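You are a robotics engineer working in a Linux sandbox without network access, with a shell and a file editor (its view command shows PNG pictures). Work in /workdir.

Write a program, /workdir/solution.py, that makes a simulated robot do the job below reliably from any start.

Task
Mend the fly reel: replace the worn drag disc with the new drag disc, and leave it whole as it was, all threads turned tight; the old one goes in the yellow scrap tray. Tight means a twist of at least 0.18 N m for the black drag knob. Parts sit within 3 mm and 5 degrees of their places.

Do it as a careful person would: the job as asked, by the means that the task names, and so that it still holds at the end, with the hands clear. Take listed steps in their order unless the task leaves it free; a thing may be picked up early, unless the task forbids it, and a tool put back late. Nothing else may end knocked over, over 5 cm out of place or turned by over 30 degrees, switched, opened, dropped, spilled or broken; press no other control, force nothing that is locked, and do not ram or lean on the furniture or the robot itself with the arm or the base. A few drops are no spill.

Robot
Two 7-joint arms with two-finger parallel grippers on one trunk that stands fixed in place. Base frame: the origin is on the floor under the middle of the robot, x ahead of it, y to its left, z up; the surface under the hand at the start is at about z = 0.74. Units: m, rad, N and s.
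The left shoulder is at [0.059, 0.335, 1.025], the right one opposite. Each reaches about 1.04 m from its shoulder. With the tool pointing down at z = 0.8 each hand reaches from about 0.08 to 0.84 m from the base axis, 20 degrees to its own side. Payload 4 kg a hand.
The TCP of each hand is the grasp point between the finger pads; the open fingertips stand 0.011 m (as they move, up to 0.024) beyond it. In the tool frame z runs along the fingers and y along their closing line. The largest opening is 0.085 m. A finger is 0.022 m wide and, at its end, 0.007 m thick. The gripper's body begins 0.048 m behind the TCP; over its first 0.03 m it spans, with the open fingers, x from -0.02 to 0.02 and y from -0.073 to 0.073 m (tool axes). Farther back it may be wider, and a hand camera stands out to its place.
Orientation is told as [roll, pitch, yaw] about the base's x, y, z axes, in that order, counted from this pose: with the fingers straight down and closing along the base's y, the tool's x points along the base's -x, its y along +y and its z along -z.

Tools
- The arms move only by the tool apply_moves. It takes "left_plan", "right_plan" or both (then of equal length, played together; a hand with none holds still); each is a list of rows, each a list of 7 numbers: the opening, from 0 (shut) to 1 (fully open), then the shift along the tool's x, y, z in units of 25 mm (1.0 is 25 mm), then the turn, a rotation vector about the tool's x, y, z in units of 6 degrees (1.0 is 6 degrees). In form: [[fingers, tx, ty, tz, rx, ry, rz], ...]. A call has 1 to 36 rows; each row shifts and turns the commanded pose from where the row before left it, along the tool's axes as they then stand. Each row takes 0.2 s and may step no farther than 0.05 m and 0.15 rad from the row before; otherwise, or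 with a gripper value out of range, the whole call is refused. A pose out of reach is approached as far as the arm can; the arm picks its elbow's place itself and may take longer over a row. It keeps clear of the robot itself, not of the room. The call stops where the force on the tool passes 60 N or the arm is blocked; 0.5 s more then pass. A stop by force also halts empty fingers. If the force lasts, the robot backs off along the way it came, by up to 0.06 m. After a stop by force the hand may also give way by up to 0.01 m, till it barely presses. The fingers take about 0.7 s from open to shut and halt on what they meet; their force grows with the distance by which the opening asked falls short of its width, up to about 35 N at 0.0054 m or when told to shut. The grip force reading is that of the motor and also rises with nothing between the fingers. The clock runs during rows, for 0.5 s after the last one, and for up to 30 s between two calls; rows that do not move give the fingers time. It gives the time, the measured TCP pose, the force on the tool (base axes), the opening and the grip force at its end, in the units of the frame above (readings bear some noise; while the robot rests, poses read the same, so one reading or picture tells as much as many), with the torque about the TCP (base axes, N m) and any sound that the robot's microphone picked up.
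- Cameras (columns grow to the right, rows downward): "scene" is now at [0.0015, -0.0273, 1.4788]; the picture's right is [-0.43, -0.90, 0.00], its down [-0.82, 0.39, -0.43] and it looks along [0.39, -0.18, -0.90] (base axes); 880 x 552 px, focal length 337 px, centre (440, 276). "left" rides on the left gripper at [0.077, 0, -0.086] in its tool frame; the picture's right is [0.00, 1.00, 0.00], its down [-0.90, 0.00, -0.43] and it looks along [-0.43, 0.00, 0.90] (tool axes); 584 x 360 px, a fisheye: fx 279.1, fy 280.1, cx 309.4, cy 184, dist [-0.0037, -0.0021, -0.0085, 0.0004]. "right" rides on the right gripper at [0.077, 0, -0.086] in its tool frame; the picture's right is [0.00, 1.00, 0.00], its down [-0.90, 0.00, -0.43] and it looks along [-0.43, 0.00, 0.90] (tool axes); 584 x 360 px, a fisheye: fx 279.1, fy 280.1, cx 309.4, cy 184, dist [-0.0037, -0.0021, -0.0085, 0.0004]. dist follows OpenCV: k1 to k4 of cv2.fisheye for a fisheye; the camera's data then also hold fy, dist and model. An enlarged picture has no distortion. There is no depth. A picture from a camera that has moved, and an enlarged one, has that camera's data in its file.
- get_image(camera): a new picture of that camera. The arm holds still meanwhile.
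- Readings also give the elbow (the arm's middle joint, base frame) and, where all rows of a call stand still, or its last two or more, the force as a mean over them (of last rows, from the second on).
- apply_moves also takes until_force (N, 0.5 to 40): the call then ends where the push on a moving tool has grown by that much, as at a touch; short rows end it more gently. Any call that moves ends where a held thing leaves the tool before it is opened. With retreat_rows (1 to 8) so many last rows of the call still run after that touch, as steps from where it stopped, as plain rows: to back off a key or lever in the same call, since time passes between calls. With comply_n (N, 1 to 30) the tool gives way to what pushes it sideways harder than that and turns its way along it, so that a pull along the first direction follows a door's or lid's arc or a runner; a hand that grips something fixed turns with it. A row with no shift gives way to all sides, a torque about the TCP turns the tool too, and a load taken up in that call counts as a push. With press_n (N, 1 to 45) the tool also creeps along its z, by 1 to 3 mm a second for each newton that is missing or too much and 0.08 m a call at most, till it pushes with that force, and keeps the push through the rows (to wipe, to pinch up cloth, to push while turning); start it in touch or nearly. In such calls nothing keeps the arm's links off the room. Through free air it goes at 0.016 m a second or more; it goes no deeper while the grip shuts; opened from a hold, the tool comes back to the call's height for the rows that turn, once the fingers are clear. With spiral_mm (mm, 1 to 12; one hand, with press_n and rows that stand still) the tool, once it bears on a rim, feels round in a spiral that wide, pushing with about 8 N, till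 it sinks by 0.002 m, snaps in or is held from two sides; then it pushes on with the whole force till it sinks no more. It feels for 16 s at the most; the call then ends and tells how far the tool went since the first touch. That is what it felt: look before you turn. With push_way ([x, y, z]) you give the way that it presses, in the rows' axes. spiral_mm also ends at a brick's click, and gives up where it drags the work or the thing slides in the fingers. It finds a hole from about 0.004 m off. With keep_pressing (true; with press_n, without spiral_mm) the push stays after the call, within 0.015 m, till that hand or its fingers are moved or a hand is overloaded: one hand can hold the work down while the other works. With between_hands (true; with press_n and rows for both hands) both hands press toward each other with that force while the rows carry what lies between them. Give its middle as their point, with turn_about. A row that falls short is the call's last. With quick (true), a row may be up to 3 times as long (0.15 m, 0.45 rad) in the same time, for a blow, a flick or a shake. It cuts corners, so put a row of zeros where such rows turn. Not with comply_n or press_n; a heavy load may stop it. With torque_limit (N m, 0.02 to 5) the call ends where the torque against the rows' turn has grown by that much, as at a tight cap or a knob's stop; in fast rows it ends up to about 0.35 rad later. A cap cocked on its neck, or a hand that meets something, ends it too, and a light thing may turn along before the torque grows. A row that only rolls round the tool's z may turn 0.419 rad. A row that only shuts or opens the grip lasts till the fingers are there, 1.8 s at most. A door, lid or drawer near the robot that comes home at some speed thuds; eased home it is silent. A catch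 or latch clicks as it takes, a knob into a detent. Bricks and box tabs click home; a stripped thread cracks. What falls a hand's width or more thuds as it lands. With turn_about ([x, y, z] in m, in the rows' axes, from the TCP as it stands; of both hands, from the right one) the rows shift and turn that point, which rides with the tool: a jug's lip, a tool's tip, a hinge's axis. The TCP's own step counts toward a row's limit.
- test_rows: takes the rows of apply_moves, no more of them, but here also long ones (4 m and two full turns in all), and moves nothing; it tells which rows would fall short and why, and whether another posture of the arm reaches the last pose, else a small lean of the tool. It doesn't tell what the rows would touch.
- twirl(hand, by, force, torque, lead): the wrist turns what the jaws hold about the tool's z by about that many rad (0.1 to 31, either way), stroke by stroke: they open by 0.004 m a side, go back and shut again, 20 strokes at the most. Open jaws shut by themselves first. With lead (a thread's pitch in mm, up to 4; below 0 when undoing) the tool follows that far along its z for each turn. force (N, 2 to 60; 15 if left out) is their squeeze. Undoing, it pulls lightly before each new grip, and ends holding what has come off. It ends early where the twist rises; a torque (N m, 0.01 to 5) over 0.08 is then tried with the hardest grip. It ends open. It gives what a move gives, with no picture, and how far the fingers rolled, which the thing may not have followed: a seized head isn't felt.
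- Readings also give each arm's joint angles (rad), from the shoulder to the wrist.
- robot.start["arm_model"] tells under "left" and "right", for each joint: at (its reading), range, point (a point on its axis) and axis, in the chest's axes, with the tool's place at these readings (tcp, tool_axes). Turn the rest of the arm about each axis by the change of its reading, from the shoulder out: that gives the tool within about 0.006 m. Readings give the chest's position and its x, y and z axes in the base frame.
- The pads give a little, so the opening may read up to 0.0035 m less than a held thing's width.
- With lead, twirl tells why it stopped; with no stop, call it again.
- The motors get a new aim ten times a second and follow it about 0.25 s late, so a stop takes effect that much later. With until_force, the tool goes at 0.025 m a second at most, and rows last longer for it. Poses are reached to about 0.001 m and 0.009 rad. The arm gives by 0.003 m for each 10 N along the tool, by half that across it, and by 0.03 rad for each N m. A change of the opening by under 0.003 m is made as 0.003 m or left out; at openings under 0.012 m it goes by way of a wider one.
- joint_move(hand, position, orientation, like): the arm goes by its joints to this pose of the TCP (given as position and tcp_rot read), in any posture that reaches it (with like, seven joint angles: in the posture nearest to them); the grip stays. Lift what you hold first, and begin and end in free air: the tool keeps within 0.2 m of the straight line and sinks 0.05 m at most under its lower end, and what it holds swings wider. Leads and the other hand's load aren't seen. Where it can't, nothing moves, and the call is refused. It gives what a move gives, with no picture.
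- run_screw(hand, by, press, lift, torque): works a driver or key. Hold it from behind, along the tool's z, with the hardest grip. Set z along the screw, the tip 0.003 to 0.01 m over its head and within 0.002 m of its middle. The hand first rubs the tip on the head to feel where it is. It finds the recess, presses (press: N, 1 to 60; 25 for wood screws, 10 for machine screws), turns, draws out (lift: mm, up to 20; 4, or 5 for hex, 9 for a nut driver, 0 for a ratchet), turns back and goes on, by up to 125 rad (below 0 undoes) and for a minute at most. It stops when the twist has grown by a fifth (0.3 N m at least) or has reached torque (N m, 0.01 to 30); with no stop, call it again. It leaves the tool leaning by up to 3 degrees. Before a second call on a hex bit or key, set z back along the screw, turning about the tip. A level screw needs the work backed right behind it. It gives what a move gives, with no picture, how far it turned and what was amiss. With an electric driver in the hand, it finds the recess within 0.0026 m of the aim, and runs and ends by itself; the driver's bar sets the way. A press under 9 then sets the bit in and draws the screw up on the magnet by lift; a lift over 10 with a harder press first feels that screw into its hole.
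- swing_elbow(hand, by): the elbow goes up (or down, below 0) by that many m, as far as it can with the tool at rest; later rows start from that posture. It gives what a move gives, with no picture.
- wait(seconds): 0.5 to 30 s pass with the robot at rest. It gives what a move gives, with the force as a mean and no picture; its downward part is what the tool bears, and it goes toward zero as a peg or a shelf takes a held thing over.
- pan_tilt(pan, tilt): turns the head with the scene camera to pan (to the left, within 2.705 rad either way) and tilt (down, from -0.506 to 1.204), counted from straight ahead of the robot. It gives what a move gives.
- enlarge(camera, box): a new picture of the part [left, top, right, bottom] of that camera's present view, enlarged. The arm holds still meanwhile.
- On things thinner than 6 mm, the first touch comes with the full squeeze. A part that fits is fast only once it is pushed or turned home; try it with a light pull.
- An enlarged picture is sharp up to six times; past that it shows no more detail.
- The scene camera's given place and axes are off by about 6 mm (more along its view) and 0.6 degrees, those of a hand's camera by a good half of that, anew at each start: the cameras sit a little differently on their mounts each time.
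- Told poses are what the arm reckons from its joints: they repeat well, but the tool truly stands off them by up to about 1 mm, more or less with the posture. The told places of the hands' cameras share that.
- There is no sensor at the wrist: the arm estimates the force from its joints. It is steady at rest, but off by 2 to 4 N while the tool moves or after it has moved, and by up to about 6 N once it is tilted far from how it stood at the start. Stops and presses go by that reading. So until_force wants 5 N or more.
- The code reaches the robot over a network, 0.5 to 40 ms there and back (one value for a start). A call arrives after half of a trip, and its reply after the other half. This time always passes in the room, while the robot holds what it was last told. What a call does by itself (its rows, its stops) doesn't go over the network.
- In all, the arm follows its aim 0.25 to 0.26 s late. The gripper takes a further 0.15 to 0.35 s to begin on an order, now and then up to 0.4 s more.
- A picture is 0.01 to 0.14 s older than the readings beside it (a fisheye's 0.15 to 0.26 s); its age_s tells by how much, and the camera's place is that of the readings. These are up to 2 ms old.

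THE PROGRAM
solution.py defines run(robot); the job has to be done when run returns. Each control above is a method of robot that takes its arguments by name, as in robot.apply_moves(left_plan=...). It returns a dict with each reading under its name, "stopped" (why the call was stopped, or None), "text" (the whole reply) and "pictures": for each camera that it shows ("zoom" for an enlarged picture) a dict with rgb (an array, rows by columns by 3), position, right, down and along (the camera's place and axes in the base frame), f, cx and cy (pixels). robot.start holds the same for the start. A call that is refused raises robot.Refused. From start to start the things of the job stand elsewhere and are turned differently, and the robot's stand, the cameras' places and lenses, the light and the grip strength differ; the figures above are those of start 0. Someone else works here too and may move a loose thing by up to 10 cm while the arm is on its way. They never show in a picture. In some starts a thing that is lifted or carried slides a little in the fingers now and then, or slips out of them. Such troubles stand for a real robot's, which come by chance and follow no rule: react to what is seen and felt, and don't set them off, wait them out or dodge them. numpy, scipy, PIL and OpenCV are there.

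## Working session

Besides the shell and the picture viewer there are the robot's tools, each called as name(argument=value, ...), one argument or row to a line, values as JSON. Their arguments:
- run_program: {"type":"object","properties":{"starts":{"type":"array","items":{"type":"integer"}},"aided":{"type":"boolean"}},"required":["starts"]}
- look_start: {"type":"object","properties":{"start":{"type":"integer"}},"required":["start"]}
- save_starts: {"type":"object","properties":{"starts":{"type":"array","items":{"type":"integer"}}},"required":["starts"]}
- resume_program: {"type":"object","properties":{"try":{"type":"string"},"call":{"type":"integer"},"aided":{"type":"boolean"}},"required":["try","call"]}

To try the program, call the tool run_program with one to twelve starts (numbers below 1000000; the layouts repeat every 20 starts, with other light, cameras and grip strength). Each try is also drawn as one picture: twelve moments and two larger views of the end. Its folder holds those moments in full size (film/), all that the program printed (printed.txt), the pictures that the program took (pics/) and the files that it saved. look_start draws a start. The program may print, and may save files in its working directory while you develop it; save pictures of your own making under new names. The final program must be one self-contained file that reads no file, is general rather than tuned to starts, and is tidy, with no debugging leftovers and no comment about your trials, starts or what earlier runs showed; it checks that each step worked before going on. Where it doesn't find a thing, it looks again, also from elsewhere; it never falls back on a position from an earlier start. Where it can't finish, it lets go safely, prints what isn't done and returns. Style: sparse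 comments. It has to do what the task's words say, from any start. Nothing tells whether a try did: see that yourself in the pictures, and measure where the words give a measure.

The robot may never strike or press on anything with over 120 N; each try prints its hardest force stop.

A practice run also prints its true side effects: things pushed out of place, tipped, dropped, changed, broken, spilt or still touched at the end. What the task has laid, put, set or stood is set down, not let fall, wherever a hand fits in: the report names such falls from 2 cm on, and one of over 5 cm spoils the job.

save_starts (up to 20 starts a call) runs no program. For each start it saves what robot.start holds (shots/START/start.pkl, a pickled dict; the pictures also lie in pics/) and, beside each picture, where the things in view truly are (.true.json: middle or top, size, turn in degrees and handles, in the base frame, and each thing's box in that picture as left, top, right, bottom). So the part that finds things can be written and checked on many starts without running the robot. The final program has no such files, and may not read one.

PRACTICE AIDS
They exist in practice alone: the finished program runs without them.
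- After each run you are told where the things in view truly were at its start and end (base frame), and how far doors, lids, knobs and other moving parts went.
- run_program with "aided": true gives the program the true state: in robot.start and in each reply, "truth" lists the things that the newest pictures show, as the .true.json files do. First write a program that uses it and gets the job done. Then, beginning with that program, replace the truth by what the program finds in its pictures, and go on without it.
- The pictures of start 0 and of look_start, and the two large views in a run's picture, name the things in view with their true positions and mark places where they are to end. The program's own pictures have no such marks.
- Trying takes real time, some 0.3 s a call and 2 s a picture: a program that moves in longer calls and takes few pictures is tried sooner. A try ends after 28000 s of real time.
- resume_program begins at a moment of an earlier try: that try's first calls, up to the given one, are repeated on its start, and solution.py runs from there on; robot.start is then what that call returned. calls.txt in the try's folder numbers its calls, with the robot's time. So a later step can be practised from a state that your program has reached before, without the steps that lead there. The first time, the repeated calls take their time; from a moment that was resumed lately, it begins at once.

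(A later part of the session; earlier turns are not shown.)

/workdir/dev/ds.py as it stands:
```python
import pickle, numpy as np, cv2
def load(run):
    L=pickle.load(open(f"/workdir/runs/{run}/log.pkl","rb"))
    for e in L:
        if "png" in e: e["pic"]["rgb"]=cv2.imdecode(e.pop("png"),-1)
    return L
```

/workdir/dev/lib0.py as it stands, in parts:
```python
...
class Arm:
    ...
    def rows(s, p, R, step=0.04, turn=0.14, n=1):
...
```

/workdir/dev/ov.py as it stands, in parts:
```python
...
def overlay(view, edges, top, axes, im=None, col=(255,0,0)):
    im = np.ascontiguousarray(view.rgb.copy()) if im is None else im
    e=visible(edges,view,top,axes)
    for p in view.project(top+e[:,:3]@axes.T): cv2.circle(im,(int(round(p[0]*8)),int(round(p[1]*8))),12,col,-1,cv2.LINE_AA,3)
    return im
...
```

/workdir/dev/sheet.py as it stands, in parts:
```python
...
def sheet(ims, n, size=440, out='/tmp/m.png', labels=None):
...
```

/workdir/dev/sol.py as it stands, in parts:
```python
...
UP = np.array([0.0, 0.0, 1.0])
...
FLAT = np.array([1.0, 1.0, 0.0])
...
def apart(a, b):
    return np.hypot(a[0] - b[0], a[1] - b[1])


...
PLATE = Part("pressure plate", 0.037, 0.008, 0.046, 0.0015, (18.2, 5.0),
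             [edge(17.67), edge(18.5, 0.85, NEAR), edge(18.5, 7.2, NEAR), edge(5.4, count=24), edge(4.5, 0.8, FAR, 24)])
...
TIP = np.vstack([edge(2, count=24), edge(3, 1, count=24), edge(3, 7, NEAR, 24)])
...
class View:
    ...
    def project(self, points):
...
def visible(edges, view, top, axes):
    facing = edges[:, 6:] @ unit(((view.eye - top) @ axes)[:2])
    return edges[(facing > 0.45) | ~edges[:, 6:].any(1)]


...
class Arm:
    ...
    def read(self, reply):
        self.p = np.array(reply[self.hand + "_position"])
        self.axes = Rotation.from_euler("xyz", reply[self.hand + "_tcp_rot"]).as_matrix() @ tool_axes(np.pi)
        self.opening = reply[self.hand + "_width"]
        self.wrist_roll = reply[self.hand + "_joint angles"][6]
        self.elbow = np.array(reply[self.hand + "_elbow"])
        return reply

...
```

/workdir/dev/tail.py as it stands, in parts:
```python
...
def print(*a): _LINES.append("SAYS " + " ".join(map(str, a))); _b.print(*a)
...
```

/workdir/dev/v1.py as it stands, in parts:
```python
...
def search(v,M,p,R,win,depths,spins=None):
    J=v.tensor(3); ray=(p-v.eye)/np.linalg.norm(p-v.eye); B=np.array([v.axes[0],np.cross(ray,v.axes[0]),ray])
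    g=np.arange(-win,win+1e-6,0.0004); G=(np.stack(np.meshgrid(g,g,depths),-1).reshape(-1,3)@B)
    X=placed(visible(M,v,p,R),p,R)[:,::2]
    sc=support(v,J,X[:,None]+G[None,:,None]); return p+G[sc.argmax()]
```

```bash
cd /workdir && cat > dev/tr.sh <<'E'
# usage: tr.sh RUN PATTERN BEFORE AFTER
sed -e 's/ q3,7.*ey [-0-9.]*//' -e "s/stopped in row \([0-9]*\) ([a-z ]*): the force on the tool changed.*/TOUCH\1/" -e "s/stopped in row \([0-9]*\) ([a-z ]*): /STOP\1 /" -e "s/{'until_force': \([0-9]\)}/uf\1/" -e 's/ rot\[[^]]*\]//' -e 's/ cpu.*//' -e 's/  */ /g' -e "s/{'press_n[^}]*}/spiral/" -e 's/^ pic \([0-9]*\) .*/@\1/' -e "s/{'by[^}]*}//" /workdir/runs/$1/trace.txt | awk '/^@/{printf "%s",$0; next}{print}' | cut -c1-${W:-170} | grep -E -B$3 -A$4 -m${M:-99} "$2"
E
M=1 sh dev/tr.sh 015_start9 "SAYS" 22 12
```

```text
579.3 tighten>locate>search_nearby>search_table>overviews pan_tilt r {'pan': 0.0, 'tilt': 0.9} p[ 0.3499 -0.3788 1.0005] w0.054 F[-1.8, -0.8, 1.0] 
@105@106@107 fit drag knob n1 score 0.26 top [0.8702 0.1932 0.7898] d [ 2.2 1.2 -0.1] tilt 0.0 spin 97 err [311.2 243.2 -25.2] tilt 61
@108 fit drag knob n1 score 0.37 top [0.9832 0.1662 0.7753] d [14.2 -1.8 -3.6] tilt 0.0 spin -165 err [424.2 216.2 -39.7] tilt 61
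@109 fit drag knob n1 score 0.26 top [ 0.8278 -0.0494 0.838 ] d [-3.2 0.6 4.1] tilt 0.0 spin 142 err [268.8 0.6 23. ] tilt 61
@110 fit drag knob n1 score 0.20 top [ 0.8619 -0.1426 0.805 ] d [-3.1 -1.6 4.1] tilt 0.0 spin -118 err [302.9 -92.6 -10. ] tilt 61
@111 fit drag knob n1 score 0.23 top [ 0.549 -0.0926 0.8683] d [-29. 4.4 34.4] tilt 0.0 spin -13 err [-10. -42.6 53.3] tilt 61
@112 fit drag knob n1 score 0.46 top [ 0.594 -0.2305 0.8184] d [ 8. -1.5 -4.5] tilt 4.8 spin 10 err [ 35. -180.5 3.4] tilt 61
586.3 tighten>locate>hover r p[ 0.5611 -0.2319 0.8915] w0.054 F[0.3, -1.3, -1.3] 
@113 fit drag knob n1 score 0.10 top [ 0.5902 -0.2382 0.8024] d [ 4.2 -9.2 -20.5] tilt 0.0 spin 108 err [ 31.2 -188.2 -12.6] tilt 61
@114 fit drag knob n7 score 0.10 top [ 0.5914 -0.2368 0.8083] d [ 5.4 -7.8 -14.6] tilt 0.0 spin 38 err [ 32.4 -186.8 -6.7] tilt 61
@115@116 fit drag knob n7 score 0.41 top [ 0.64 -0.2455 0.8056] d [ -0. -3.5 -17.3] tilt 0.0 spin 63 err [ 81. -195.5 -9.4] tilt 61
593.0 tighten>locate>hover r p[ 0.6346 -0.2204 0.8748] w0.054 F[-2.1, -0.5, 1.2] 
@117 fit drag knob n1 score 0.39 top [ 0.6447 -0.2636 0.8094] d [ 4.7 -18.1 3.8] tilt 0.0 spin 53 err [ 85.7 -213.6 -5.6] tilt 61
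@118 fit drag knob n7 score 0.33 top [ 0.6435 -0.2478 0.7407] d [ 3.5 -2.3 -64.9] tilt 0.0 spin 85 err [ 84.5 -197.8 -74.3] tilt 61
@119@120 fit drag knob n7 score 0.41 top [ 0.6445 -0.263 0.7974] d [ -1.5 2.5 -14.5] tilt 0.0 spin 64 err [ 85.5 -213. -17.6] tilt 61
598.0 tighten>locate>hover r p[ 0.6392 -0.239 0.8666] w0.054 F[-2.5, -1.2, -0.4] 
@121 fit drag knob n1 score 0.41 top [ 0.6451 -0.2666 0.7962] d [ 0.6 -3.5 -1.2] tilt 0.0 spin 160 err [ 86.1 -216.6 -18.8] tilt 61
600.9 tighten>pick>jaws r p[ 0.6392 -0.2385 0.8669] w0.0446 F[-1.9, -0.6, -0.7] 
601.9 tighten>pick r p[ 0.6449 -0.2663 0.8315] w0.0446 F[-0.7, -0.3, 1.2] 
603.4 tighten>pick>lower r uf8 p[ 0.6454 -0.2666 0.8087] w0.0446 F[-1.2, -0.1, 0.1] 
604.7 tighten>pick>jaws r p[ 0.6454 -0.2666 0.8089] w0.0 F[-1.2, -0.1, 0.2] 
606.2 tighten>pick>jaws r p[ 0.6454 -0.2665 0.8089] w0.0446 F[-1.3, 0.0, 0.3] 
SAYS Trying again: the fingers missed the drag knob
608.6 tighten>recover>rise r p[ 0.6453 -0.2663 0.8654] w0.0446 F[-2.9, 0.1, -0.6] 
609.3 tighten>locate>hover r p[ 0.6397 -0.242 0.866 ] w0.0446 F[-1.3, -0.7, -0.4] 
@122 fit drag knob n1 score 0.44 top [ 0.6452 -0.2674 0.7956] d [ 0.1 -0.9 -0.7] tilt 0.0 spin 178 err [ 86.2 -217.4 -19.4] tilt 61
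611.8 tighten>pick>jaws r p[ 0.6396 -0.2416 0.8659] w0.0446 F[-1.0, -0.6, -0.3] 
612.7 tighten>pick r p[ 0.6451 -0.2672 0.8316] w0.0454 F[-1.8, 1.0, -0.6] 
614.2 tighten>pick>lower r uf8 p[ 0.6446 -0.267 0.8077] w0.0446 F[-1.9, -0.6, 1.6] 
615.6 tighten>pick>jaws r p[ 0.6446 -0.267 0.8079] w0.0 F[-1.6, -0.5, 1.9] 
616.9 tighten>pick>jaws r p[ 0.6446 -0.267 0.8078] w0.0443 F[-1.6, -0.5, 1.6] 
SAYS Trying again: the fingers missed the drag knob
619.3 tighten>recover>rise r p[ 0.645 -0.2672 0.865 ] w0.0443 F[-1.0, -0.9, 0.4] 
620.0 tighten>locate>hover r p[ 0.6404 -0.2438 0.866 ] w0.0443 F[0.4, 0.4, 1.0] 
@123 fit drag knob n1 score 0.43 top [ 0.6454 -0.2676 0.7953] d [ 0.2 -0.2 -0.3] tilt 0.0 spin 52 err [ 86.4 -217.6 -19.7] tilt 61
```

```bash
cd /workdir && sh dev/tr.sh 015_start0 "SAYS Try" 7 2
```

```text
321.0 locate>hover l p[0.5043 0.0444 0.8646] w0.0721 F[1.1, -0.2, 0.6] 
@24 fit pressure plate n1 score 0.53 top [0.5266 0.0319 0.7979] d [ 0.6 -0.4 4.4] tilt 0.0 spin 0 err [ 0.6 -0.1 3.9] tilt 0
323.6 pick>jaws l p[0.5038 0.0445 0.865 ] w0.0532 F[0.8, -0.8, 0.6] 
325.2 pick l p[0.5265 0.0323 0.8328] w0.0532 F[0.1, 0.2, -0.5] 
326.5 pick>lower l uf8 p[0.5262 0.0324 0.8151] w0.0532 F[1.6, -1.6, 0.2] 
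328.4 pick>jaws l p[0.5265 0.0314 0.818 ] w0.008 F[-1.0, -0.9, 5.9] 
330.4 pick>jaws l p[0.5263 0.0315 0.818 ] w0.0529 F[0.0, -0.2, 0.2] 
SAYS Trying again: the fingers missed the pressure plate
332.7 recover>rise l p[0.5265 0.0326 0.8652] w0.0529 F[0.5, -0.8, -0.8] 
334.1 locate>hover l p[0.5039 0.0439 0.8684] w0.0529 F[0.3, 0.2, 0.1] 
@25 fit pressure plate n1 score 0.53 top [0.5268 0.0314 0.7973] d [ 0.3 -0.6 -0.7] tilt 0.0 spin 0 err [0.8 0.4 3.3] tilt 0
336.3 pick>jaws l p[0.5039 0.0438 0.8684] w0.0529 F[0.4, 0.1, 0.2] 
338.0 pick l p[0.5266 0.031 0.8332] w0.0529 F[1.0, -0.3, -0.7] 
339.3 pick>lower l uf8 p[0.526 0.0316 0.8141] w0.0529 F[0.2, -0.2, -0.7] 
340.9 pick>jaws l p[0.5276 0.0311 0.82 ] w0.008 F[0.2, 0.6, 7.4] 
342.8 pick>jaws l p[0.5274 0.0311 0.82 ] w0.0532 F[0.2, -0.2, -0.9] 
SAYS Trying again: the fingers missed the pressure plate
345.1 recover>rise l p[0.5264 0.0313 0.865 ] w0.0532 F[0.6, -0.6, -0.9] 
346.1 locate>hover l p[0.5045 0.0435 0.8672] w0.0532 F[0.7, -0.4, -0.6] 
--
@42 fit reel frame n1 score 0.58 top [0.5266 0.0326 0.7781] d [0.7 0.3 1.7] tilt 0.0 spin 0 
 tip [0.5271 0.032 0.8121] d [ 0.5 -0.6 0. ] score 0.51
439.8 mount>carry l p[0.5274 0.0327 0.8446] w0.042 F[-0.1, 0.4, -0.7] 
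@43 fit new disc n5 score 0.70 top [0.5274 0.033 0.8309] d [0.2 1. 1. ] tilt 0.1 spin -0 err [ 0.4 -0. 0.9] tilt 0
442.0 mount>carry l p[0.5275 0.0315 0.8387] w0.042 F[0.4, 0.1, 0.1] 
444.6 mount>lower l uf6 p[0.5272 0.0317 0.8251] w0.042 F[-0.6, -1.0, 0.2] TOUCH11
461.8 mount>feel_around l spiral p[0.5271 0.0314 0.8251] w0.042 F[-1.3, 3.5, 7.5] {'the left tool went since the first touch': [-0.0002, -0.0002, 0.0]}
SAYS Trying again: the new disc did not go on the spindle
463.7 lift>rise l p[0.527 0.0295 0.8383] w0.042 F[-0.6, -1.2, -1.4] 
464.6 mount>carry l p[0.4943 0.0472 0.8504] w0.042 F[0.3, -0.1, 0.0] 
--
481.5 locate>hover l p[0.3869 0.1775 0.865 ] w0.0541 F[-0.1, -1.6, 0.3] 
@47 fit pressure plate n1 score 0.55 top [0.4118 0.1647 0.7559] d [ 1.9 -1.2 7.7] tilt 0.0 spin 0 err [ 1.8 -0.3 7.9] tilt 0
483.7 pick>jaws l p[0.3873 0.1772 0.8647] w0.0541 F[-0.3, -1.6, 0.6] 
485.0 pick l p[0.4118 0.1644 0.7909] w0.0541 F[-0.3, -0.6, 0.0] 
486.3 pick>lower l uf8 p[0.4117 0.1644 0.7722] w0.0536 F[-0.2, -1.1, -0.7] 
488.0 pick>jaws l p[0.4116 0.1645 0.7723] w0.0 F[-0.3, -1.0, -0.6] 
489.3 pick>jaws l p[0.4116 0.1645 0.7723] w0.0529 F[-0.2, -1.1, -0.6] 
SAYS Trying again: the fingers missed the pressure plate
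492.2 recover>rise l p[0.4116 0.1647 0.8656] w0.0529 F[0.1, -0.8, -1.2] 
493.0 locate>hover l p[0.3898 0.1758 0.8644] w0.0529 F[0.6, -1.1, -0.3] 
--
@53 fit pressure plate n1 score 0.54 top [0.5267 0.0324 0.7949] d [0.7 0.1 1.4] tilt 0.0 spin 0 err [0.7 0.4 0.9] tilt 0
 tip [0.5269 0.0323 0.8119] d [ 0.2 -0.1 0. ] score 0.49
531.1 mount>carry l p[0.5259 0.032 0.846 ] w0.06 F[0.2, 0.0, 0.0] 
@54 fit spool n5 score 0.76 top [0.526 0.0323 0.8459] d [-0.4 -0.1 0.6] tilt 0.1 spin -28 err [-0. 0.3 -0.1] tilt 0
533.7 mount>carry l p[0.5271 0.032 0.8411] w0.06 F[0.8, -0.4, -0.9] 
536.9 mount>lower l uf6 p[0.5273 0.0315 0.822 ] w0.06 F[0.4, 0.1, -0.8] TOUCH13
554.2 mount>feel_around l spiral p[0.5256 0.034 0.815 ] w0.06 F[-3.6, -7.2, 8.4] {'the left tool went since the first touch': [-0.0021, 0.0026, -0.0044]}
SAYS Trying again: the spool did not go on the spindle
556.1 lift>rise l p[0.5284 0.0403 0.8397] w0.06 F[-0.5, -0.8, -0.7] 
557.2 mount>carry l p[0.4969 0.0534 0.8511] w0.06 F[0.9, -1.1, -0.5] 
```

```bash
cd /workdir && M=1 sh dev/tr.sh 015_start9 "tilt 61" 16 3; echo; sh dev/tr.sh 015_start6 "missed" 7 3; echo; sh dev/tr.sh 015_start23 "met some" 5 8; echo;  sh dev/tr.sh 015_start1 "SAYS Try" 4 6
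```

```text
@50 fit drag knob n1 score 0.73 top [ 0.419 -0.0682 0.7645] d [-0.1 -0.3 -0. ] tilt 0.0 spin 148 err [-0. 1.8 0.5] tilt 0
489.6 tighten>pick>jaws l p[ 0.3945 -0.0712 0.8651] w0.0454 F[1.5, 1.3, 1.4] 
490.7 tighten>pick l p[ 0.4191 -0.0682 0.7999] w0.0454 F[0.1, 0.7, 1.6] 
492.2 tighten>pick>lower l uf8 p[ 0.4195 -0.0683 0.7775] w0.0454 F[0.6, 1.7, 0.4] 
493.6 tighten>pick>jaws l p[ 0.4195 -0.0682 0.7772] w0.0292 F[0.9, 1.8, 1.0] 
495.3 tighten>lift>rise l p[ 0.4197 -0.0679 0.8572] w0.0292 F[0.7, 1.5, 0.0] 
496.4 tighten>mount>carry l p[ 0.513 -0.056 0.8664] w0.0292 F[0.4, 1.7, 1.3] 
@51 fit spool n1 score 0.67 top [ 0.5483 -0.0504 0.803 ] d [0.8 0.1 1.1] tilt 0.0 spin 8 err [0.3 1.6 1. ] tilt 0
 tip [ 0.5485 -0.0503 0.812 ] d [0.2 0.1 0. ] score 0.55
499.1 tighten>mount>carry l p[ 0.5491 -0.0503 0.8577] w0.0288 F[-0.5, 1.3, -1.2] 
@52 fit drag knob n5 score 0.66 top [ 0.5476 -0.0504 0.8446] d [-0.9 -0.2 -0.3] tilt 0.1 spin 118 err [-0.4 0.6 0.6] tilt 0
501.6 tighten>mount>carry l p[ 0.5501 -0.0504 0.853 ] w0.0288 F[1.2, 1.2, 0.4] 
503.6 tighten>mount>lower l uf6 p[ 0.5505 -0.0509 0.846 ] w0.0288 F[1.5, 2.6, 0.9] TOUCH7
504.6 tighten>mount>release>jaws l p[ 0.5505 -0.0509 0.8458] w0.0407 F[1.6, 2.4, 0.4] 
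505.7 tighten>mount>release l p[ 0.5504 -0.0504 0.8761] w0.0407 F[1.1, 1.3, -0.1] 
506.6 tighten>locate>hover l p[ 0.5246 -0.0544 0.9034] w0.0407 F[1.9, 2.5, -0.7] 
@53 fit drag knob n1 score 0.25 top [ 0.5663 -0.0475 0.8313] d [16.8 3.5 -1.4] tilt 0.0 spin 81 err [ 7.3 2.5 16.3] tilt 61
@54 fit drag knob n7 score 0.19 top [ 0.549 -0.0631 0.8185] d [ -0.4 -12.1 -14.2] tilt 0.0 spin 7 err [-10. -13.1 3.5] tilt 61
@55@56 fit drag knob n7 score 0.39 top [ 0.6312 -0.1888 0.8254] d [ 1.7 -9.9 -8.5] tilt 0.0 spin 96 err [ 72.2 -138.8 10.4] tilt 61
@57 fit drag knob n7 score 0.24 top [ 0.6135 -0.0961 0.8145] d [ 0.1 -3.2 -8.4] tilt 0.0 spin 154 err [ 54.5 -46.1 -0.5] tilt 61

475.0 locate>hover r p[0.3407 0.0156 0.8653] w0.0492 F[0.7, -0.7, 0.8] 
@49 fit spool n1 score 0.70 top [0.3615 0.0024 0.7652] d [-0.4 -1.5 -1.2] tilt 0.0 spin -28 err [-0.5 -0.6 0.2] tilt 0
478.0 pick>jaws r p[0.3404 0.0162 0.8645] w0.076 F[1.1, -0.2, 0.8] 
479.2 pick r p[0.3619 0.0029 0.7957] w0.076 F[0.7, 0.7, 2.2] 
480.9 pick>lower r uf8 p[0.3613 0.0028 0.7657] w0.076 F[2.2, 1.0, 2.5] 
482.8 pick>jaws r p[0.3613 0.0027 0.7659] w0.0 F[2.1, 1.0, 2.7] 
484.5 pick>jaws r p[0.3613 0.0027 0.7659] w0.0764 F[2.4, 1.1, 2.5] 
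SAYS Trying again: the fingers missed the spool
487.5 recover>rise r p[0.3617 0.003 0.8654] w0.0764 F[0.9, 0.0, 0.6] 
488.2 locate>hover r p[0.3394 0.0144 0.8649] w0.0764 F[2.9, -0.6, 1.3] 
@50 fit spool n1 score 0.04 top [0.3785 0.0001 0.7742] d [17. -2.3 9. ] tilt 0.0 spin 54 err [ -1.5 -92.9 9.2] tilt 0

446.4 locate>hover l p[0.3299 0.1514 0.8648] w0.0488 F[0.0, 1.5, -2.1] 
@47 fit spool n1 score 0.70 top [0.3535 0.1426 0.7657] d [-0.2 0.1 -0.9] tilt 0.0 spin -19 err [-0.5 -0.4 0.7] tilt 0
449.2 pick>jaws l p[0.3304 0.1512 0.8647] w0.076 F[0.1, 1.3, -1.9] 
450.3 pick l p[0.3536 0.1419 0.7963] w0.076 F[0.4, 0.9, 0.1] 
452.0 pick>lower l uf8 p[0.3544 0.1418 0.7791] w0.076 F[0.4, 1.8, 0.7] TOUCH6
SAYS Trying again: a finger met something beside the spool
454.8 recover>rise l p[0.3541 0.1426 0.8645] w0.076 F[-0.3, 1.0, -1.6] 
456.3 locate>hover l p[0.339 0.1631 0.8643] w0.076 F[1.2, 2.7, -1.9] 
@48 fit spool n1 score 0.05 top [0.3732 0.1398 0.7661] d [19.7 -2.8 0.4] tilt 0.0 spin -152 err [ 9.2 -59.2 1.1] tilt 0
@49 fit spool n7 score 0.04 top [0.3499 0.1377 0.7519] d [ -3.6 -4.9 -13.8] tilt 0.0 spin 150 err [-14.1 -61.3 -13.1] tilt 0
459.5 locate>search_nearby>rise l p[0.3392 0.163 0.8643] w0.076 F[1.3, 2.6, -1.8] 
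@50@51 fit spool n7 score 0.75 top [0.3628 0.1987 0.7665] d [-0.7 2. -3.2] tilt 0.0 spin -20 err [-1.2 -0.3 1.5] tilt 0
462.9 locate>hover l p[0.3391 0.2077 0.8645] w0.076 F[-0.8, 3.3, -0.3] 
@52 fit spool n1 score 0.71 top [0.363 0.1985 0.7661] d [ 0.2 -0.2 -0.3] tilt 0.0 spin -19 err [-1. -0.5 1.1] tilt 0

440.1 pick l p[0.4299 0.0672 0.7837] w0.0544 F[-0.5, 0.3, 0.9] 
441.4 pick>lower l uf8 p[0.4294 0.0674 0.7649] w0.0544 F[-2.2, 0.3, 0.8] 
443.2 pick>jaws l p[0.4299 0.0674 0.7653] w0.0367 F[-1.0, -0.6, 1.6] 
444.5 lift>rise l p[0.4296 0.0675 0.8159] w0.0 F[-0.5, 0.7, -0.7] STOP4 the held thing left the tool; the commanded pose is now the measured one 
SAYS Trying again: STOP4 the held thing left the tool; the commanded pose is now the measured one
446.8 recover>rise l p[0.4299 0.0676 0.8658] w0.0 F[-0.7, 1.1, -0.3] 
447.7 locate>hover l p[0.4073 0.0557 0.8646] w0.0 F[0.0, 0.8, -0.3] 
@47 fit pressure plate n1 score 0.73 top [0.4302 0.0684 0.7486] d [ 0.6 0.9 -4. ] tilt 0.0 spin 0 err [-1.8 0.4 0.6] tilt 0
450.6 pick>jaws l p[0.4074 0.0558 0.8645] w0.0533 F[0.0, 0.7, -0.3] 
451.7 pick l p[0.4307 0.0682 0.7834] w0.0533 F[-1.8, 0.4, 0.0] 
453.0 pick>lower l uf8 p[0.4308 0.0685 0.7654] w0.0533 F[-0.6, -0.4, 0.5] 
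--
476.1 pick l p[ 0.3813 -0.021 0.7947] w0.076 F[-1.8, -0.1, 1.4] 
477.8 pick>lower l uf8 p[ 0.3816 -0.0211 0.7662] w0.076 F[-1.0, 0.4, 2.4] 
479.6 pick>jaws l p[ 0.3816 -0.021 0.7661] w0.0599 F[-1.0, 0.3, 2.5] 
480.9 lift>rise l p[ 0.3811 -0.021 0.8235] w0.0324 F[-1.0, -0.4, -1.2] STOP5 the held thing left the tool; the commanded pose is now the measured one 
SAYS Trying again: STOP5 the held thing left the tool; the commanded pose is now the measured one
483.1 recover>rise l p[ 0.381 -0.021 0.8659] w0.0 F[-0.2, 0.4, -0.3] 
483.8 locate>hover l p[ 0.3602 -0.0327 0.8648] w0.0 F[-0.8, 1.0, -0.2] 
@52 fit spool n1 score 0.78 top [ 0.3808 -0.0253 0.7649] d [-0.7 -3.9 -4.7] tilt 0.0 spin 28 err [-1.2 0.7 -0.1] tilt 0
486.9 pick>jaws l p[ 0.36 -0.0326 0.8647] w0.076 F[-1.3, 1.0, -0.4] 
488.0 pick l p[ 0.3804 -0.0254 0.7957] w0.076 F[-0.7, -0.5, 0.7] 
489.7 pick>lower l uf8 p[ 0.3805 -0.0245 0.7658] w0.0756 F[-1.1, 0.1, 0.8] 
```

```bash
cd /workdir && cat > dev/mounts.py <<'E'
import sys,re,glob,numpy as np
np.set_printoptions(precision=1, suppress=True, linewidth=200, sign='+', floatmode='fixed')
vec=lambda s:np.array([float(x) for x in s.replace(',',' ').split()])
for r in sys.argv[1:]:
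  for d in sorted(glob.glob(f'/workdir/runs/{r}*')):
    T=open(d+'/trace.txt').read().split('\n'); ax=None
    for i,l in enumerate(T):
        if 'calibrated' in l and ax is None: ax=vec(re.search(r'-> \[([^]]*)',l)[1])
        if l.startswith('   tip'):
            tip=vec(re.search(r'tip \[([^]]*)',l)[1]); td=vec(re.search(r' d \[([^]]*)',l)[1]); ts=l.split()[-1]; out=[]
            for m in T[i+1:i+9]:
                if m.startswith('   fit'): top=vec(re.search(r'top \[([^]]*)',m)[1]); name=m.split()[1]; off=top-p; tl=re.search(r'tilt (\S+)',m)[1]
                q=re.search(r' p\[([^]]*)',m)
                if q:
                    p=vec(q[1]); hand=re.search(r' ([lr]) ',m)[1]
                    if 'lower' in m or 'feel_around' in m or 'release>jaws' in m: out.append(('low' if 'lower' in m else 'spi' if 'feel' in m else 'rel',(p+off-tip)[:2]*1e3,round((p[2]+off[2]-tip[2])*1e3+dict(new=25,pressure=17,spool=9,drag=-21)[name],1)))
                    elif not out: pre=p
                if m.startswith('SAYS') or 'release' in m: break
            if out: print(d[-10:].split('t')[-1].ljust(3),hand,name[:5].ljust(5),'tip-ax',(tip-ax)[:2]*1e3,'d',td[:2],ts,'pre',(pre+off-tip)[:2]*1e3,*[f"{a} {b} z{c}" for a,b,c in out if a!='rel'])
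E
python3 dev/mounts.py 014 015
```

```text
3   l new   tip-ax [+0.7 +0.2] d [+0.7 -0.3] 0.59 pre [+0.2 -0.2] low [+0.0 -0.2] z-1.0
3   l press tip-ax [+0.3 +0.3] d [+0.1 +0.2] 0.55 pre [-0.2 -0.5] low [-0.1 -0.3] z0.7
3   l spool tip-ax [+0.9 +0.2] d [+0.3 +0.2] 0.52 pre [-0.5 -0.4] low [-0.9 +0.3] z-0.7
3   l drag  tip-ax [+0.6 +0.5] d [+0.2 +0.1] 0.51 pre [+0.2 +0.1] low [-0.6 +0.0] z0.0
7   l new   tip-ax [+0.9 -0.1] d [+0.8 -0.1] 0.58 pre [-0.2 -0.6] low [-0.3 -0.2] z24.4
7   l new   tip-ax [+0.8 -0.2] d [+0.8 -0.1] 0.58 pre [-0.3 -0.1] low [-1.0 -0.3] z0.5
7   l press tip-ax [+0.6 -0.1] d [+0.1 +0.3] 0.47 pre [+0.8 -0.7] low [-0.2 -1.0] z-0.3
7   l spool tip-ax [+0.6 -0.2] d [+0.1 -0.2] 0.63 pre [-0.1 -0.6] low [-0.5 -0.3] z0.8
7   l drag  tip-ax [+0.6 -0.3] d [+0.1 +0.0] 0.59 pre [+0.1 +0.1] low [+0.4 -0.5] z1.9
0   l new   tip-ax [+1.0 -0.3] d [+0.5 -0.6] 0.51 pre [+0.4 -0.2] low [+0.1 +0.0] z24.3 spi [+0.0 -0.3] z24.3
0   l new   tip-ax [+0.9 -0.1] d [+0.4 -0.5] 0.55 pre [-0.1 -0.3] low [-0.7 -0.5] z-0.1
0   l press tip-ax [+0.8 +0.1] d [+0.4 +0.1] 0.47 pre [-0.7 +0.4] low [-1.2 +0.3] z0.2
0   l spool tip-ax [+0.8 +0.0] d [+0.2 -0.1] 0.49 pre [+0.3 +0.0] low [+0.5 -0.5] z19.0 spi [-1.2 +2.0] z12.0
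0   l spool tip-ax [+0.7 +0.1] d [+0.4 -0.7] 0.51 pre [-0.1 -0.1] low [-0.3 +0.0] z-0.1
0   l drag  tip-ax [+0.8 +0.1] d [+0.1 +0.0] 0.52 pre [+0.6 +0.0] low [-0.4 +0.8] z1.1
1   l new   tip-ax [+1.2 +0.4] d [+0.8 +0.2] 0.50 pre [-0.6 +0.0] low [-0.7 +0.6] z-0.5
1   l press tip-ax [+1.1 +0.4] d [+0.4 -0.3] 0.54 pre [+0.4 -0.6] low [+0.3 -0.1] z0.7
1   l spool tip-ax [+1.3 +0.4] d [+0.5 +0.3] 0.47 pre [+0.4 -0.7] low [+0.2 -0.4] z-0.0
1   l drag  tip-ax [+0.7 +0.4] d [+0.1 +0.0] 0.59 pre [+0.0 +0.2] low [-0.6 +0.4] z0.2
2   l new   tip-ax [+1.1 +0.2] d [+0.9 +0.1] 0.49 pre [+0.3 -0.3] low [-0.2 -0.4] z0.3
2   l press tip-ax [+0.8 +0.2] d [+0.1 +0.2] 0.46 pre [-0.2 -0.4] low [-0.3 +0.1] z0.5
2   l spool tip-ax [+0.9 +0.0] d [+0.3 -0.3] 0.63 pre [+0.5 -0.2] low [+0.3 +0.3] z-1.1
2   l drag  tip-ax [+0.6 -0.1] d [+0.3 +0.4] 0.57 pre [+0.2 -0.4] low [-0.5 +0.0] z0.3
20  l new   tip-ax [+0.7 -0.6] d [+0.5 -0.5] 0.50 pre [+0.0 +0.2] low [+0.1 +0.0] z24.1 spi [-2.0 +0.6] z-0.8
20  l new   tip-ax [+0.5 -0.8] d [+0.4 -0.6] 0.51 pre [-0.4 -0.3] low [-0.4 +0.4] z-0.2
20  l press tip-ax [+0.5 -0.3] d [+0.1 -0.1] 0.47 pre [-0.4 -0.6] low [+0.2 -0.3] z0.5
20  l spool tip-ax [+0.8 -0.5] d [+0.1 +0.0] 0.49 pre [-0.6 -0.3] low [-0.6 -0.0] z0.4
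20  l drag  tip-ax [+0.8 -0.2] d [+0.5 +0.2] 0.54 pre [+0.0 +0.3] low [-0.8 +0.4] z0.6
21  l new   tip-ax [+1.1 +0.3] d [+0.3 +0.6] 0.59 pre [+0.8 -0.2] low [+0.4 -0.6] z23.9 spi [-2.1 -0.9] z-0.9
21  l new   tip-ax [+1.0 +0.4] d [+0.4 +0.6] 0.59 pre [+0.3 +0.6] low [+0.2 +0.3] z23.7 spi [-0.6 +0.4] z-1.7
21  l press tip-ax [+1.0 +0.1] d [+0.8 +0.6] 0.47 pre [+0.1 +0.3] low [-0.3 +0.5] z0.7
21  l spool tip-ax [+0.8 +0.3] d [-0.1 +0.5] 0.63 pre [-0.2 -0.1] low [-0.5 -0.1] z6.1 spi [-1.0 +1.1] z-0.6
21  l drag  tip-ax [+1.0 +0.0] d [+0.4 -0.2] 0.57 pre [+0.3 +0.2] low [+0.1 -0.1] z1.5
23  l new   tip-ax [+1.3 -0.4] d [+0.9 -0.4] 0.52 pre [+0.0 +0.2] low [-0.3 +0.0] z-0.5
23  l press tip-ax [+1.2 -0.2] d [+0.2 -0.3] 0.45 pre [+0.2 -0.5] low [-0.0 -0.5] z1.1
23  l spool tip-ax [+1.2 -0.4] d [+0.1 -0.2] 0.48 pre [-0.3 -0.3] low [+0.1 -0.2] z0.4
23  l drag  tip-ax [+1.1 +0.0] d [+0.2 +0.2] 0.51 pre [-0.2 -1.0] low [-0.9 -0.5] z1.0
27  l new   tip-ax [+0.6 -0.1] d [+0.6 -0.2] 0.53 pre [-0.2 -0.6] low [-0.5 -0.3] z23.9 spi [-1.0 +0.8] z-0.3
27  l press tip-ax [+0.7 -0.1] d [+0.5 -0.8] 0.44 pre [-0.3 -0.4] low [-0.2 -0.4] z14.2 spi [-1.6 +0.5] z0.6
27  l press tip-ax [+1.0 -0.2] d [+0.6 -0.7] 0.44 pre [+0.5 -0.9] low [+0.1 -0.3] z1.5
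27  l spool tip-ax [+1.0 -0.2] d [+0.1 -0.2] 0.64 pre [+0.8 -1.1] low [-0.5 -1.6] z14.1 spi [+0.2 +0.7] z7.2
27  l spool tip-ax [+0.9 +0.1] d [+0.5 -0.1] 0.65 pre [-0.6 -0.4] low [-0.6 -0.5] z5.5 spi [-1.7 +0.3] z-1.0
27  l spool tip-ax [+1.3 +0.0] d [+0.9 -0.3] 0.61 pre [+0.0 -0.2] low [+1.4 -0.8] z20.9 spi [-1.3 +1.0] z10.1
27  l spool tip-ax [+1.1 -0.1] d [+0.1 -0.3] 0.65 pre [+0.1 +0.1] low [+0.6 -0.7] z20.6 spi [-1.4 -0.6] z5.1
27  l spool tip-ax [+0.8 -0.1] d [+0.4 -0.1] 0.66 pre [-0.1 -0.1] low [-0.8 -0.3] z-0.2
27  l drag  tip-ax [+1.0 +0.0] d [+0.2 -0.3] 0.55 pre [-1.0 -0.8] low [-1.3 -0.8] z-0.1
4   l new   tip-ax [+0.3 +0.0] d [+0.6 -0.2] 0.48 pre [+0.1 +0.4] low [-1.2 +0.0] z-1.1
4   r press tip-ax [+1.0 +0.0] d [+0.0 +0.2] 0.49 pre [+0.9 +0.1] low [+0.3 +0.2] z15.9 spi [-1.2 -0.7] z-0.1
4   r press tip-ax [+0.7 -0.1] d [+0.1 +0.1] 0.50 pre [+0.7 +0.3] low [-0.1 +0.5] z1.4
4   r spool tip-ax [+0.9 +0.2] d [+0.1 +0.0] 0.60 pre [+0.1 +0.6] low [-0.2 +0.4] z-0.1
4   r drag  tip-ax [+0.7 -0.2] d [+0.1 -0.1] 0.51 pre [+0.4 +0.4] low [-0.3 +0.4] z0.3
5   l new   tip-ax [+0.9 +0.6] d [+0.4 +0.4] 0.54 pre [-0.2 +0.1] low [-0.9 -0.2] z-0.0
5   l press tip-ax [+0.8 +0.5] d [+0.2 +0.0] 0.48 pre [-0.6 +0.2] low [-0.3 -0.3] z-0.2
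5   l spool tip-ax [+1.0 +0.5] d [+0.1 +0.0] 0.50 pre [-0.1 +0.1] low [-0.3 -0.3] z-0.1
5   l drag  tip-ax [+0.6 +0.5] d [+0.0 +0.0] 0.59 pre [-0.6 +0.3] low [-1.4 -0.6] z-0.8
6   r new   tip-ax [+0.5 -2.0] d [+0.7 -0.5] 0.47 pre [-0.1 +1.0] low [+0.5 +0.6] z24.5 spi [-1.6 +1.2] z-0.2
6   r new   tip-ax [+0.5 -2.2] d [+0.7 -0.5] 0.51 pre [-0.3 -0.1] low [-1.0 +0.3] z-1.1
6   r press tip-ax [+0.2 -1.9] d [+0.2 -0.2] 0.44 pre [+1.8 -0.1] low [+2.5 +0.4] z0.2
6   r spool tip-ax [+0.3 -1.8] d [+0.1 +0.0] 0.47 pre [+0.6 -0.0] low [-0.1 +0.2] z-0.4
6   r drag  tip-ax [+0.1 -1.7] d [+0.0 -0.4] 0.51 pre [-0.4 -0.3] low [-0.8 -0.1] z-0.1
8   l new   tip-ax [+1.0 -0.1] d [+0.6 +0.1] 0.44 pre [-0.2 -0.6] low [-0.5 -0.1] z23.7 spi [-1.4 +0.2] z-1.4
8   l press tip-ax [+0.7 +0.1] d [+0.9 +0.5] 0.48 pre [-0.6 +0.1] low [-0.5 +0.1] z0.2
8   l spool tip-ax [+0.7 +0.0] d [+0.1 +0.0] 0.60 pre [-0.5 +0.2] low [-0.7 +0.4] z5.8 spi [-1.3 +1.2] z-0.7
8   l drag  tip-ax [+0.9 +0.0] d [+0.4 -0.6] 0.59 pre [+0.1 +0.4] low [-0.3 +0.3] z0.4
9   l new   tip-ax [+1.1 +0.2] d [+0.6 -0.1] 0.50 pre [+0.3 +0.0] low [-0.6 -0.7] z-1.6
9   l press tip-ax [+0.8 +0.0] d [+0.0 +0.0] 0.47 pre [-0.6 +0.3] low [-0.6 +0.5] z1.2
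9   l spool tip-ax [+1.0 +0.1] d [+0.1 -0.1] 0.50 pre [-0.1 -0.1] low [-0.3 -0.7] z-0.2
9   l drag  tip-ax [+1.2 -0.1] d [+0.2 +0.1] 0.55 pre [+0.1 -0.2] low [+0.5 -0.7] z-0.1
```

```bash
cd /workdir && cat > dev/bias.py <<'E'
import sys,glob,pickle,numpy as np
sys.path.insert(0,'dev'); from ov import *
np.set_printoptions(precision=2, suppress=True, linewidth=200, sign='+', floatmode='fixed')
NM={"drag knob":"knob","spool":"spool","pressure plate":"plate","worn disc":"worn","new disc":"new","reel frame":"frame"}
G={}
for r in sys.argv[1:]:
  for d in sorted(glob.glob(f'runs/{r}*')):
    L=pickle.load(open(d+'/log.pkl','rb')); hand=None; rows=[]; cal=0
    for e in L:
        if 'calibrate' in e['tag'] and hand is None: hand=e['hand']
        if hand is None or e.get('hand')!=hand or 'calibrate' in e['tag']: continue
        T={t['name']:t for t in e['truth'] or []}
        for f in e.get('fits',[]):
            k=NM[f['part']]
            if f['score']<0.45: continue
            if k=='frame': P=ax*FLAT+0.777*UP
            else:
                t=T.get(NAME[k])
                if not t or t['tilt']>3: continue
                P=np.array([*t['centre'][:2],t['foot_top_z'][0]+PARTS[k].height])
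            if not rows: ax=P
            kind='reel' if 'find_spindle' in e['tag'] else 'held' if 'check_grasp' in e['tag'] else 'hover-on' if apart(P,ax)<0.003 else 'hover-off'
            R=e['R']*[1,-1,-1]
            rows.append((k,kind,(f['top']-P)@R*1e3,(f['top']-f['eye'])@R*1e3,f['score']))
            if 'tip' in e: rows.append(('tip',k,(e['tip']-ax*FLAT-0.811*UP)@R*1e3,(e['tip']-f['eye'])@R*1e3,0))
    ref=np.mean([x[2] for x in rows if x[:2]==('knob','hover-on')],0)
    for k,kind,err,ray,s in rows: G.setdefault((k,kind),[]).append([*(err-ref),*ray,s])
for k in sorted(G):
    x=np.array(G[k]); print(k[0].ljust(6),k[1].ljust(10),len(x),'med',np.median(x[:,:3],0),'sd',x[:,:3].std(0),'ray',np.round(x[:,3:6].mean(0)).astype(int),'score %.2f..%.2f'%(x[:,6].min(),x[:,6].max()))
E
python3 dev/bias.py 014 015
```

```text
frame  reel       16 med [+0.26 -0.01 +1.26] sd [+0.16 +0.22 +0.36] ray [ -40   +0 -161] score 0.58..0.67
knob   held       27 med [+0.10 -0.14 +0.56] sd [+0.37 +0.51 +0.32] ray [-76  +0 -99] score 0.56..0.69
knob   hover-off  27 med [+0.24 -0.11 +0.35] sd [+0.37 +0.47 +0.24] ray [ -51   +0 -186] score 0.63..0.73
knob   hover-on   105 med [+0.00 +0.00 -0.00] sd [+0.21 +0.24 +0.21] ray [ -51   +0 -155] score 0.56..0.76
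new    held       16 med [+0.08 -0.02 +0.88] sd [+0.45 +0.50 +0.39] ray [ -76   +0 -100] score 0.64..0.73
new    hover-off  20 med [-0.07 -0.18 +0.07] sd [+0.35 +0.25 +0.31] ray [ -57   -2 -184] score 0.67..0.73
new    hover-on   13 med [+0.31 -0.12 +0.09] sd [+0.36 +0.39 +0.29] ray [ -51   -1 -163] score 0.55..0.60
new    reel       15 med [+0.34 -0.19 +0.33] sd [+0.34 +0.41 +0.24] ray [ -41   +0 -153] score 0.55..0.61
plate  held       27 med [+0.33 -0.46 +1.12] sd [+0.46 +0.65 +0.37] ray [ -77   +0 -102] score 0.71..0.80
plate  hover-off  31 med [+0.34 +0.06 +0.72] sd [+0.49 +0.50 +1.40] ray [ -49   -2 -201] score 0.55..0.79
plate  hover-on   29 med [+0.45 -0.02 +1.13] sd [+0.39 +0.26 +0.88] ray [ -51   +0 -155] score 0.48..0.62
plate  reel       21 med [+0.47 +0.05 +0.86] sd [+0.32 +0.33 +0.22] ray [ -40   +1 -145] score 0.49..0.61
spool  held       32 med [+0.09 -0.26 +0.95] sd [+0.47 +0.62 +0.42] ray [-76  +0 -86] score 0.71..0.77
spool  hover-off  33 med [+0.43 -0.08 +0.43] sd [+0.40 +0.44 +0.25] ray [ -53   +1 -184] score 0.69..0.78
spool  hover-on   27 med [+0.22 +0.00 +0.31] sd [+0.29 +0.39 +0.28] ray [ -51   +0 -155] score 0.69..0.78
spool  reel       13 med [+0.48 -0.05 +0.60] sd [+0.33 +0.44 +0.29] ray [ -40   +0 -150] score 0.67..0.74
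tip    frame      16 med [+0.94 -0.02 +1.26] sd [+0.19 +0.30 +0.36] ray [ -40   +0 -127] score 0.00..0.00
tip    new        15 med [+0.77 -0.02 +0.33] sd [+0.23 +0.21 +0.24] ray [ -41   +0 -128] score 0.00..0.00
tip    plate      21 med [+0.84 -0.04 +0.86] sd [+0.21 +0.19 +0.22] ray [ -40   +1 -128] score 0.00..0.00
tip    spool      13 med [+0.74 -0.00 +0.60] sd [+0.06 +0.15 +0.29] ray [ -40   +0 -141] score 0.00..0.00
worn   held       3 med [+0.10 -0.26 +0.40] sd [+0.11 +0.49 +0.30] ray [-73  -1 -94] score 0.69..0.71
worn   hover-off  1 med [-0.18 -0.35 +0.17] sd [+0.00 +0.00 +0.00] ray [ -54   +2 -199] score 0.73..0.73
worn   hover-on   4 med [+0.01 -0.21 +0.22] sd [+0.08 +0.17 +0.08] ray [ -49   +0 -160] score 0.61..0.64
```

```bash
cd /workdir && cat > dev/t9.py <<'E'
import sys; sys.path.insert(0,'dev')
from ds import *; from sheet import sheet; from ov import *
ims=[]
for r in ['015_start2','015_start5']:
    L=load(r)
    for e in L:
        if 'tip' in e:
            f=e['fits'][0]; v=View(e['pic']); v.eye=f['eye']
            c=v.project(e['tip']-0.004*UP).astype(int); S=4; h=55
            im=cv2.resize(v.rgb[c[1]-h:c[1]+h,c[0]-h:c[0]+h],None,fx=S,fy=S,interpolation=cv2.INTER_CUBIC)
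            im=np.uint8(np.clip(im*1.5,0,255))
            E=visible(TIP,v,e['tip'],np.eye(3))
            for p in (v.project(e['tip']+E[:,:3])-c+h+0.5)*S-0.5: cv2.circle(im,(int(p[0]),int(p[1])),2,(255,0,0),-1)
            ims.append(im)
sheet(ims,4,size=440)
E
python3 dev/t9.py
```

```text
(no output)
```

View /tmp/m.png

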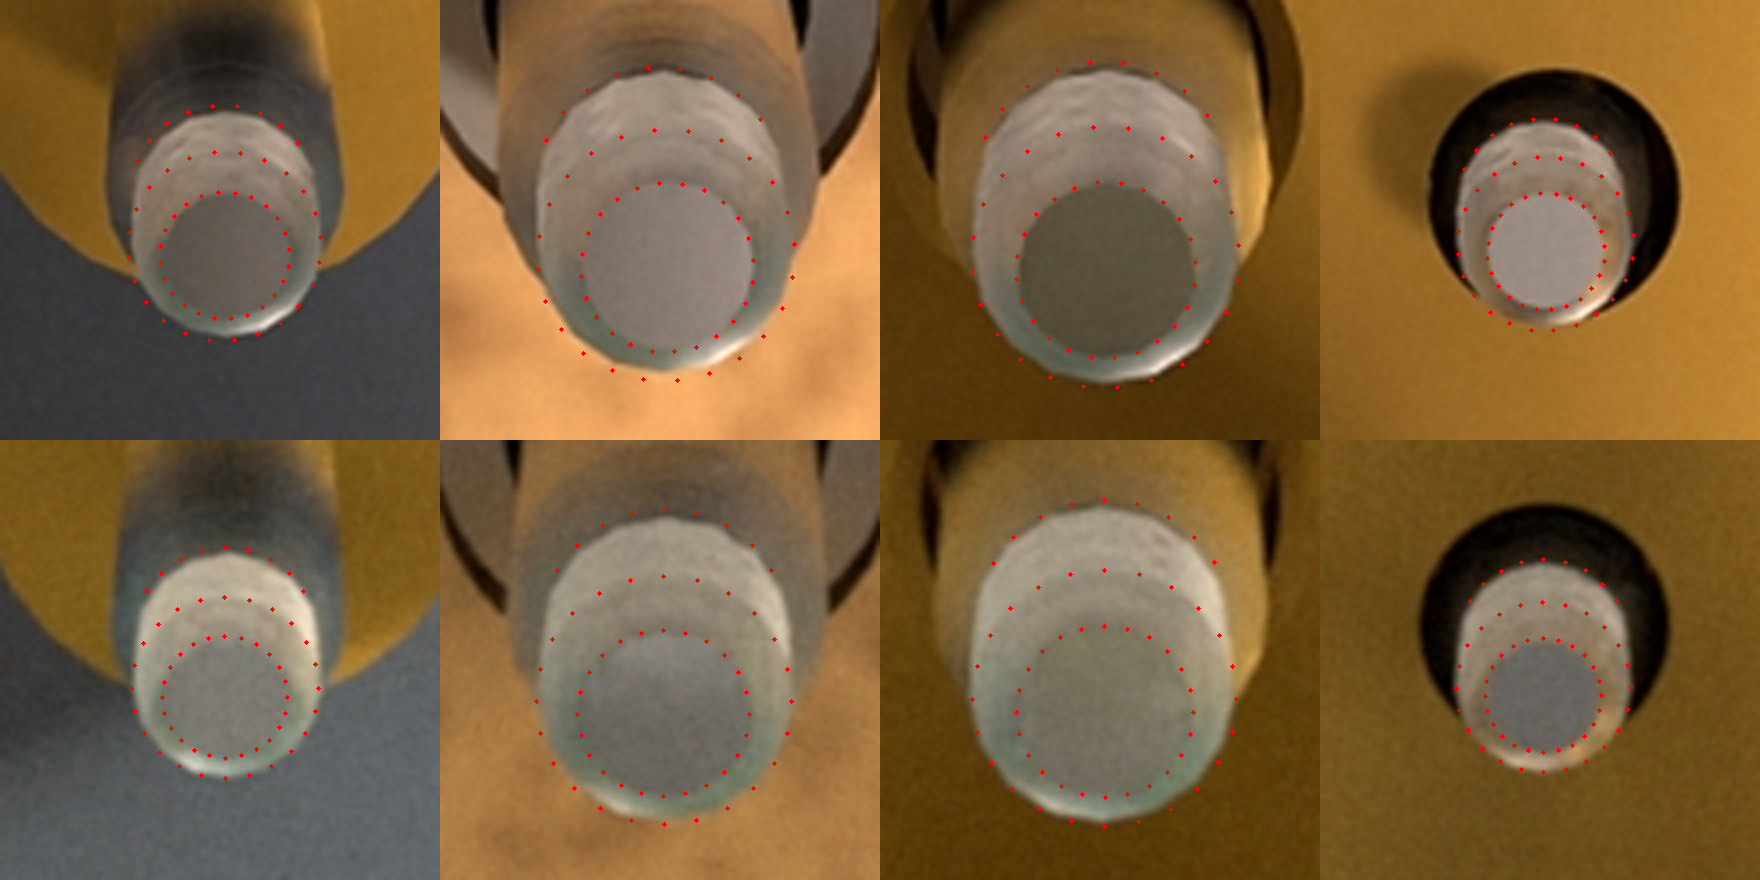

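```bash
cd /workdir && cat > dev/t10.py <<'E'
import sys; sys.path.insert(0,'dev')
from ds import *; from sheet import sheet; from ov import *
L=load('015_start9'); L0=load('015_start0')
ims=[L[i]['pic']['rgb'] for i in (50,53,55,121)]+[L0[i]['pic']['rgb'] for i in (24,47)]
for j,i in ((4,24),(5,47)):
    e=L0[i]; f=e['fits'][0]; v=View(e['pic']); v.eye=f['eye']; ims[j]=overlay(v,PLATE.exact,f['top'],f['axes'])
sheet([np.uint8(np.clip(i*1.3,0,255)) for i in ims],3,size=584)
print([t for t in L[53]['truth'] if 'knob' in t['name']])
E
python3 dev/t10.py
```

```text
[{'name': 'black drag knob', 'centre': [0.559, -0.05, 0.815], 'size': [0.029, 0.029, 0.024], 'yaw': -49.0, 'tilt': 61, 'foot_top_z': [0.791, 0.838]}]
```

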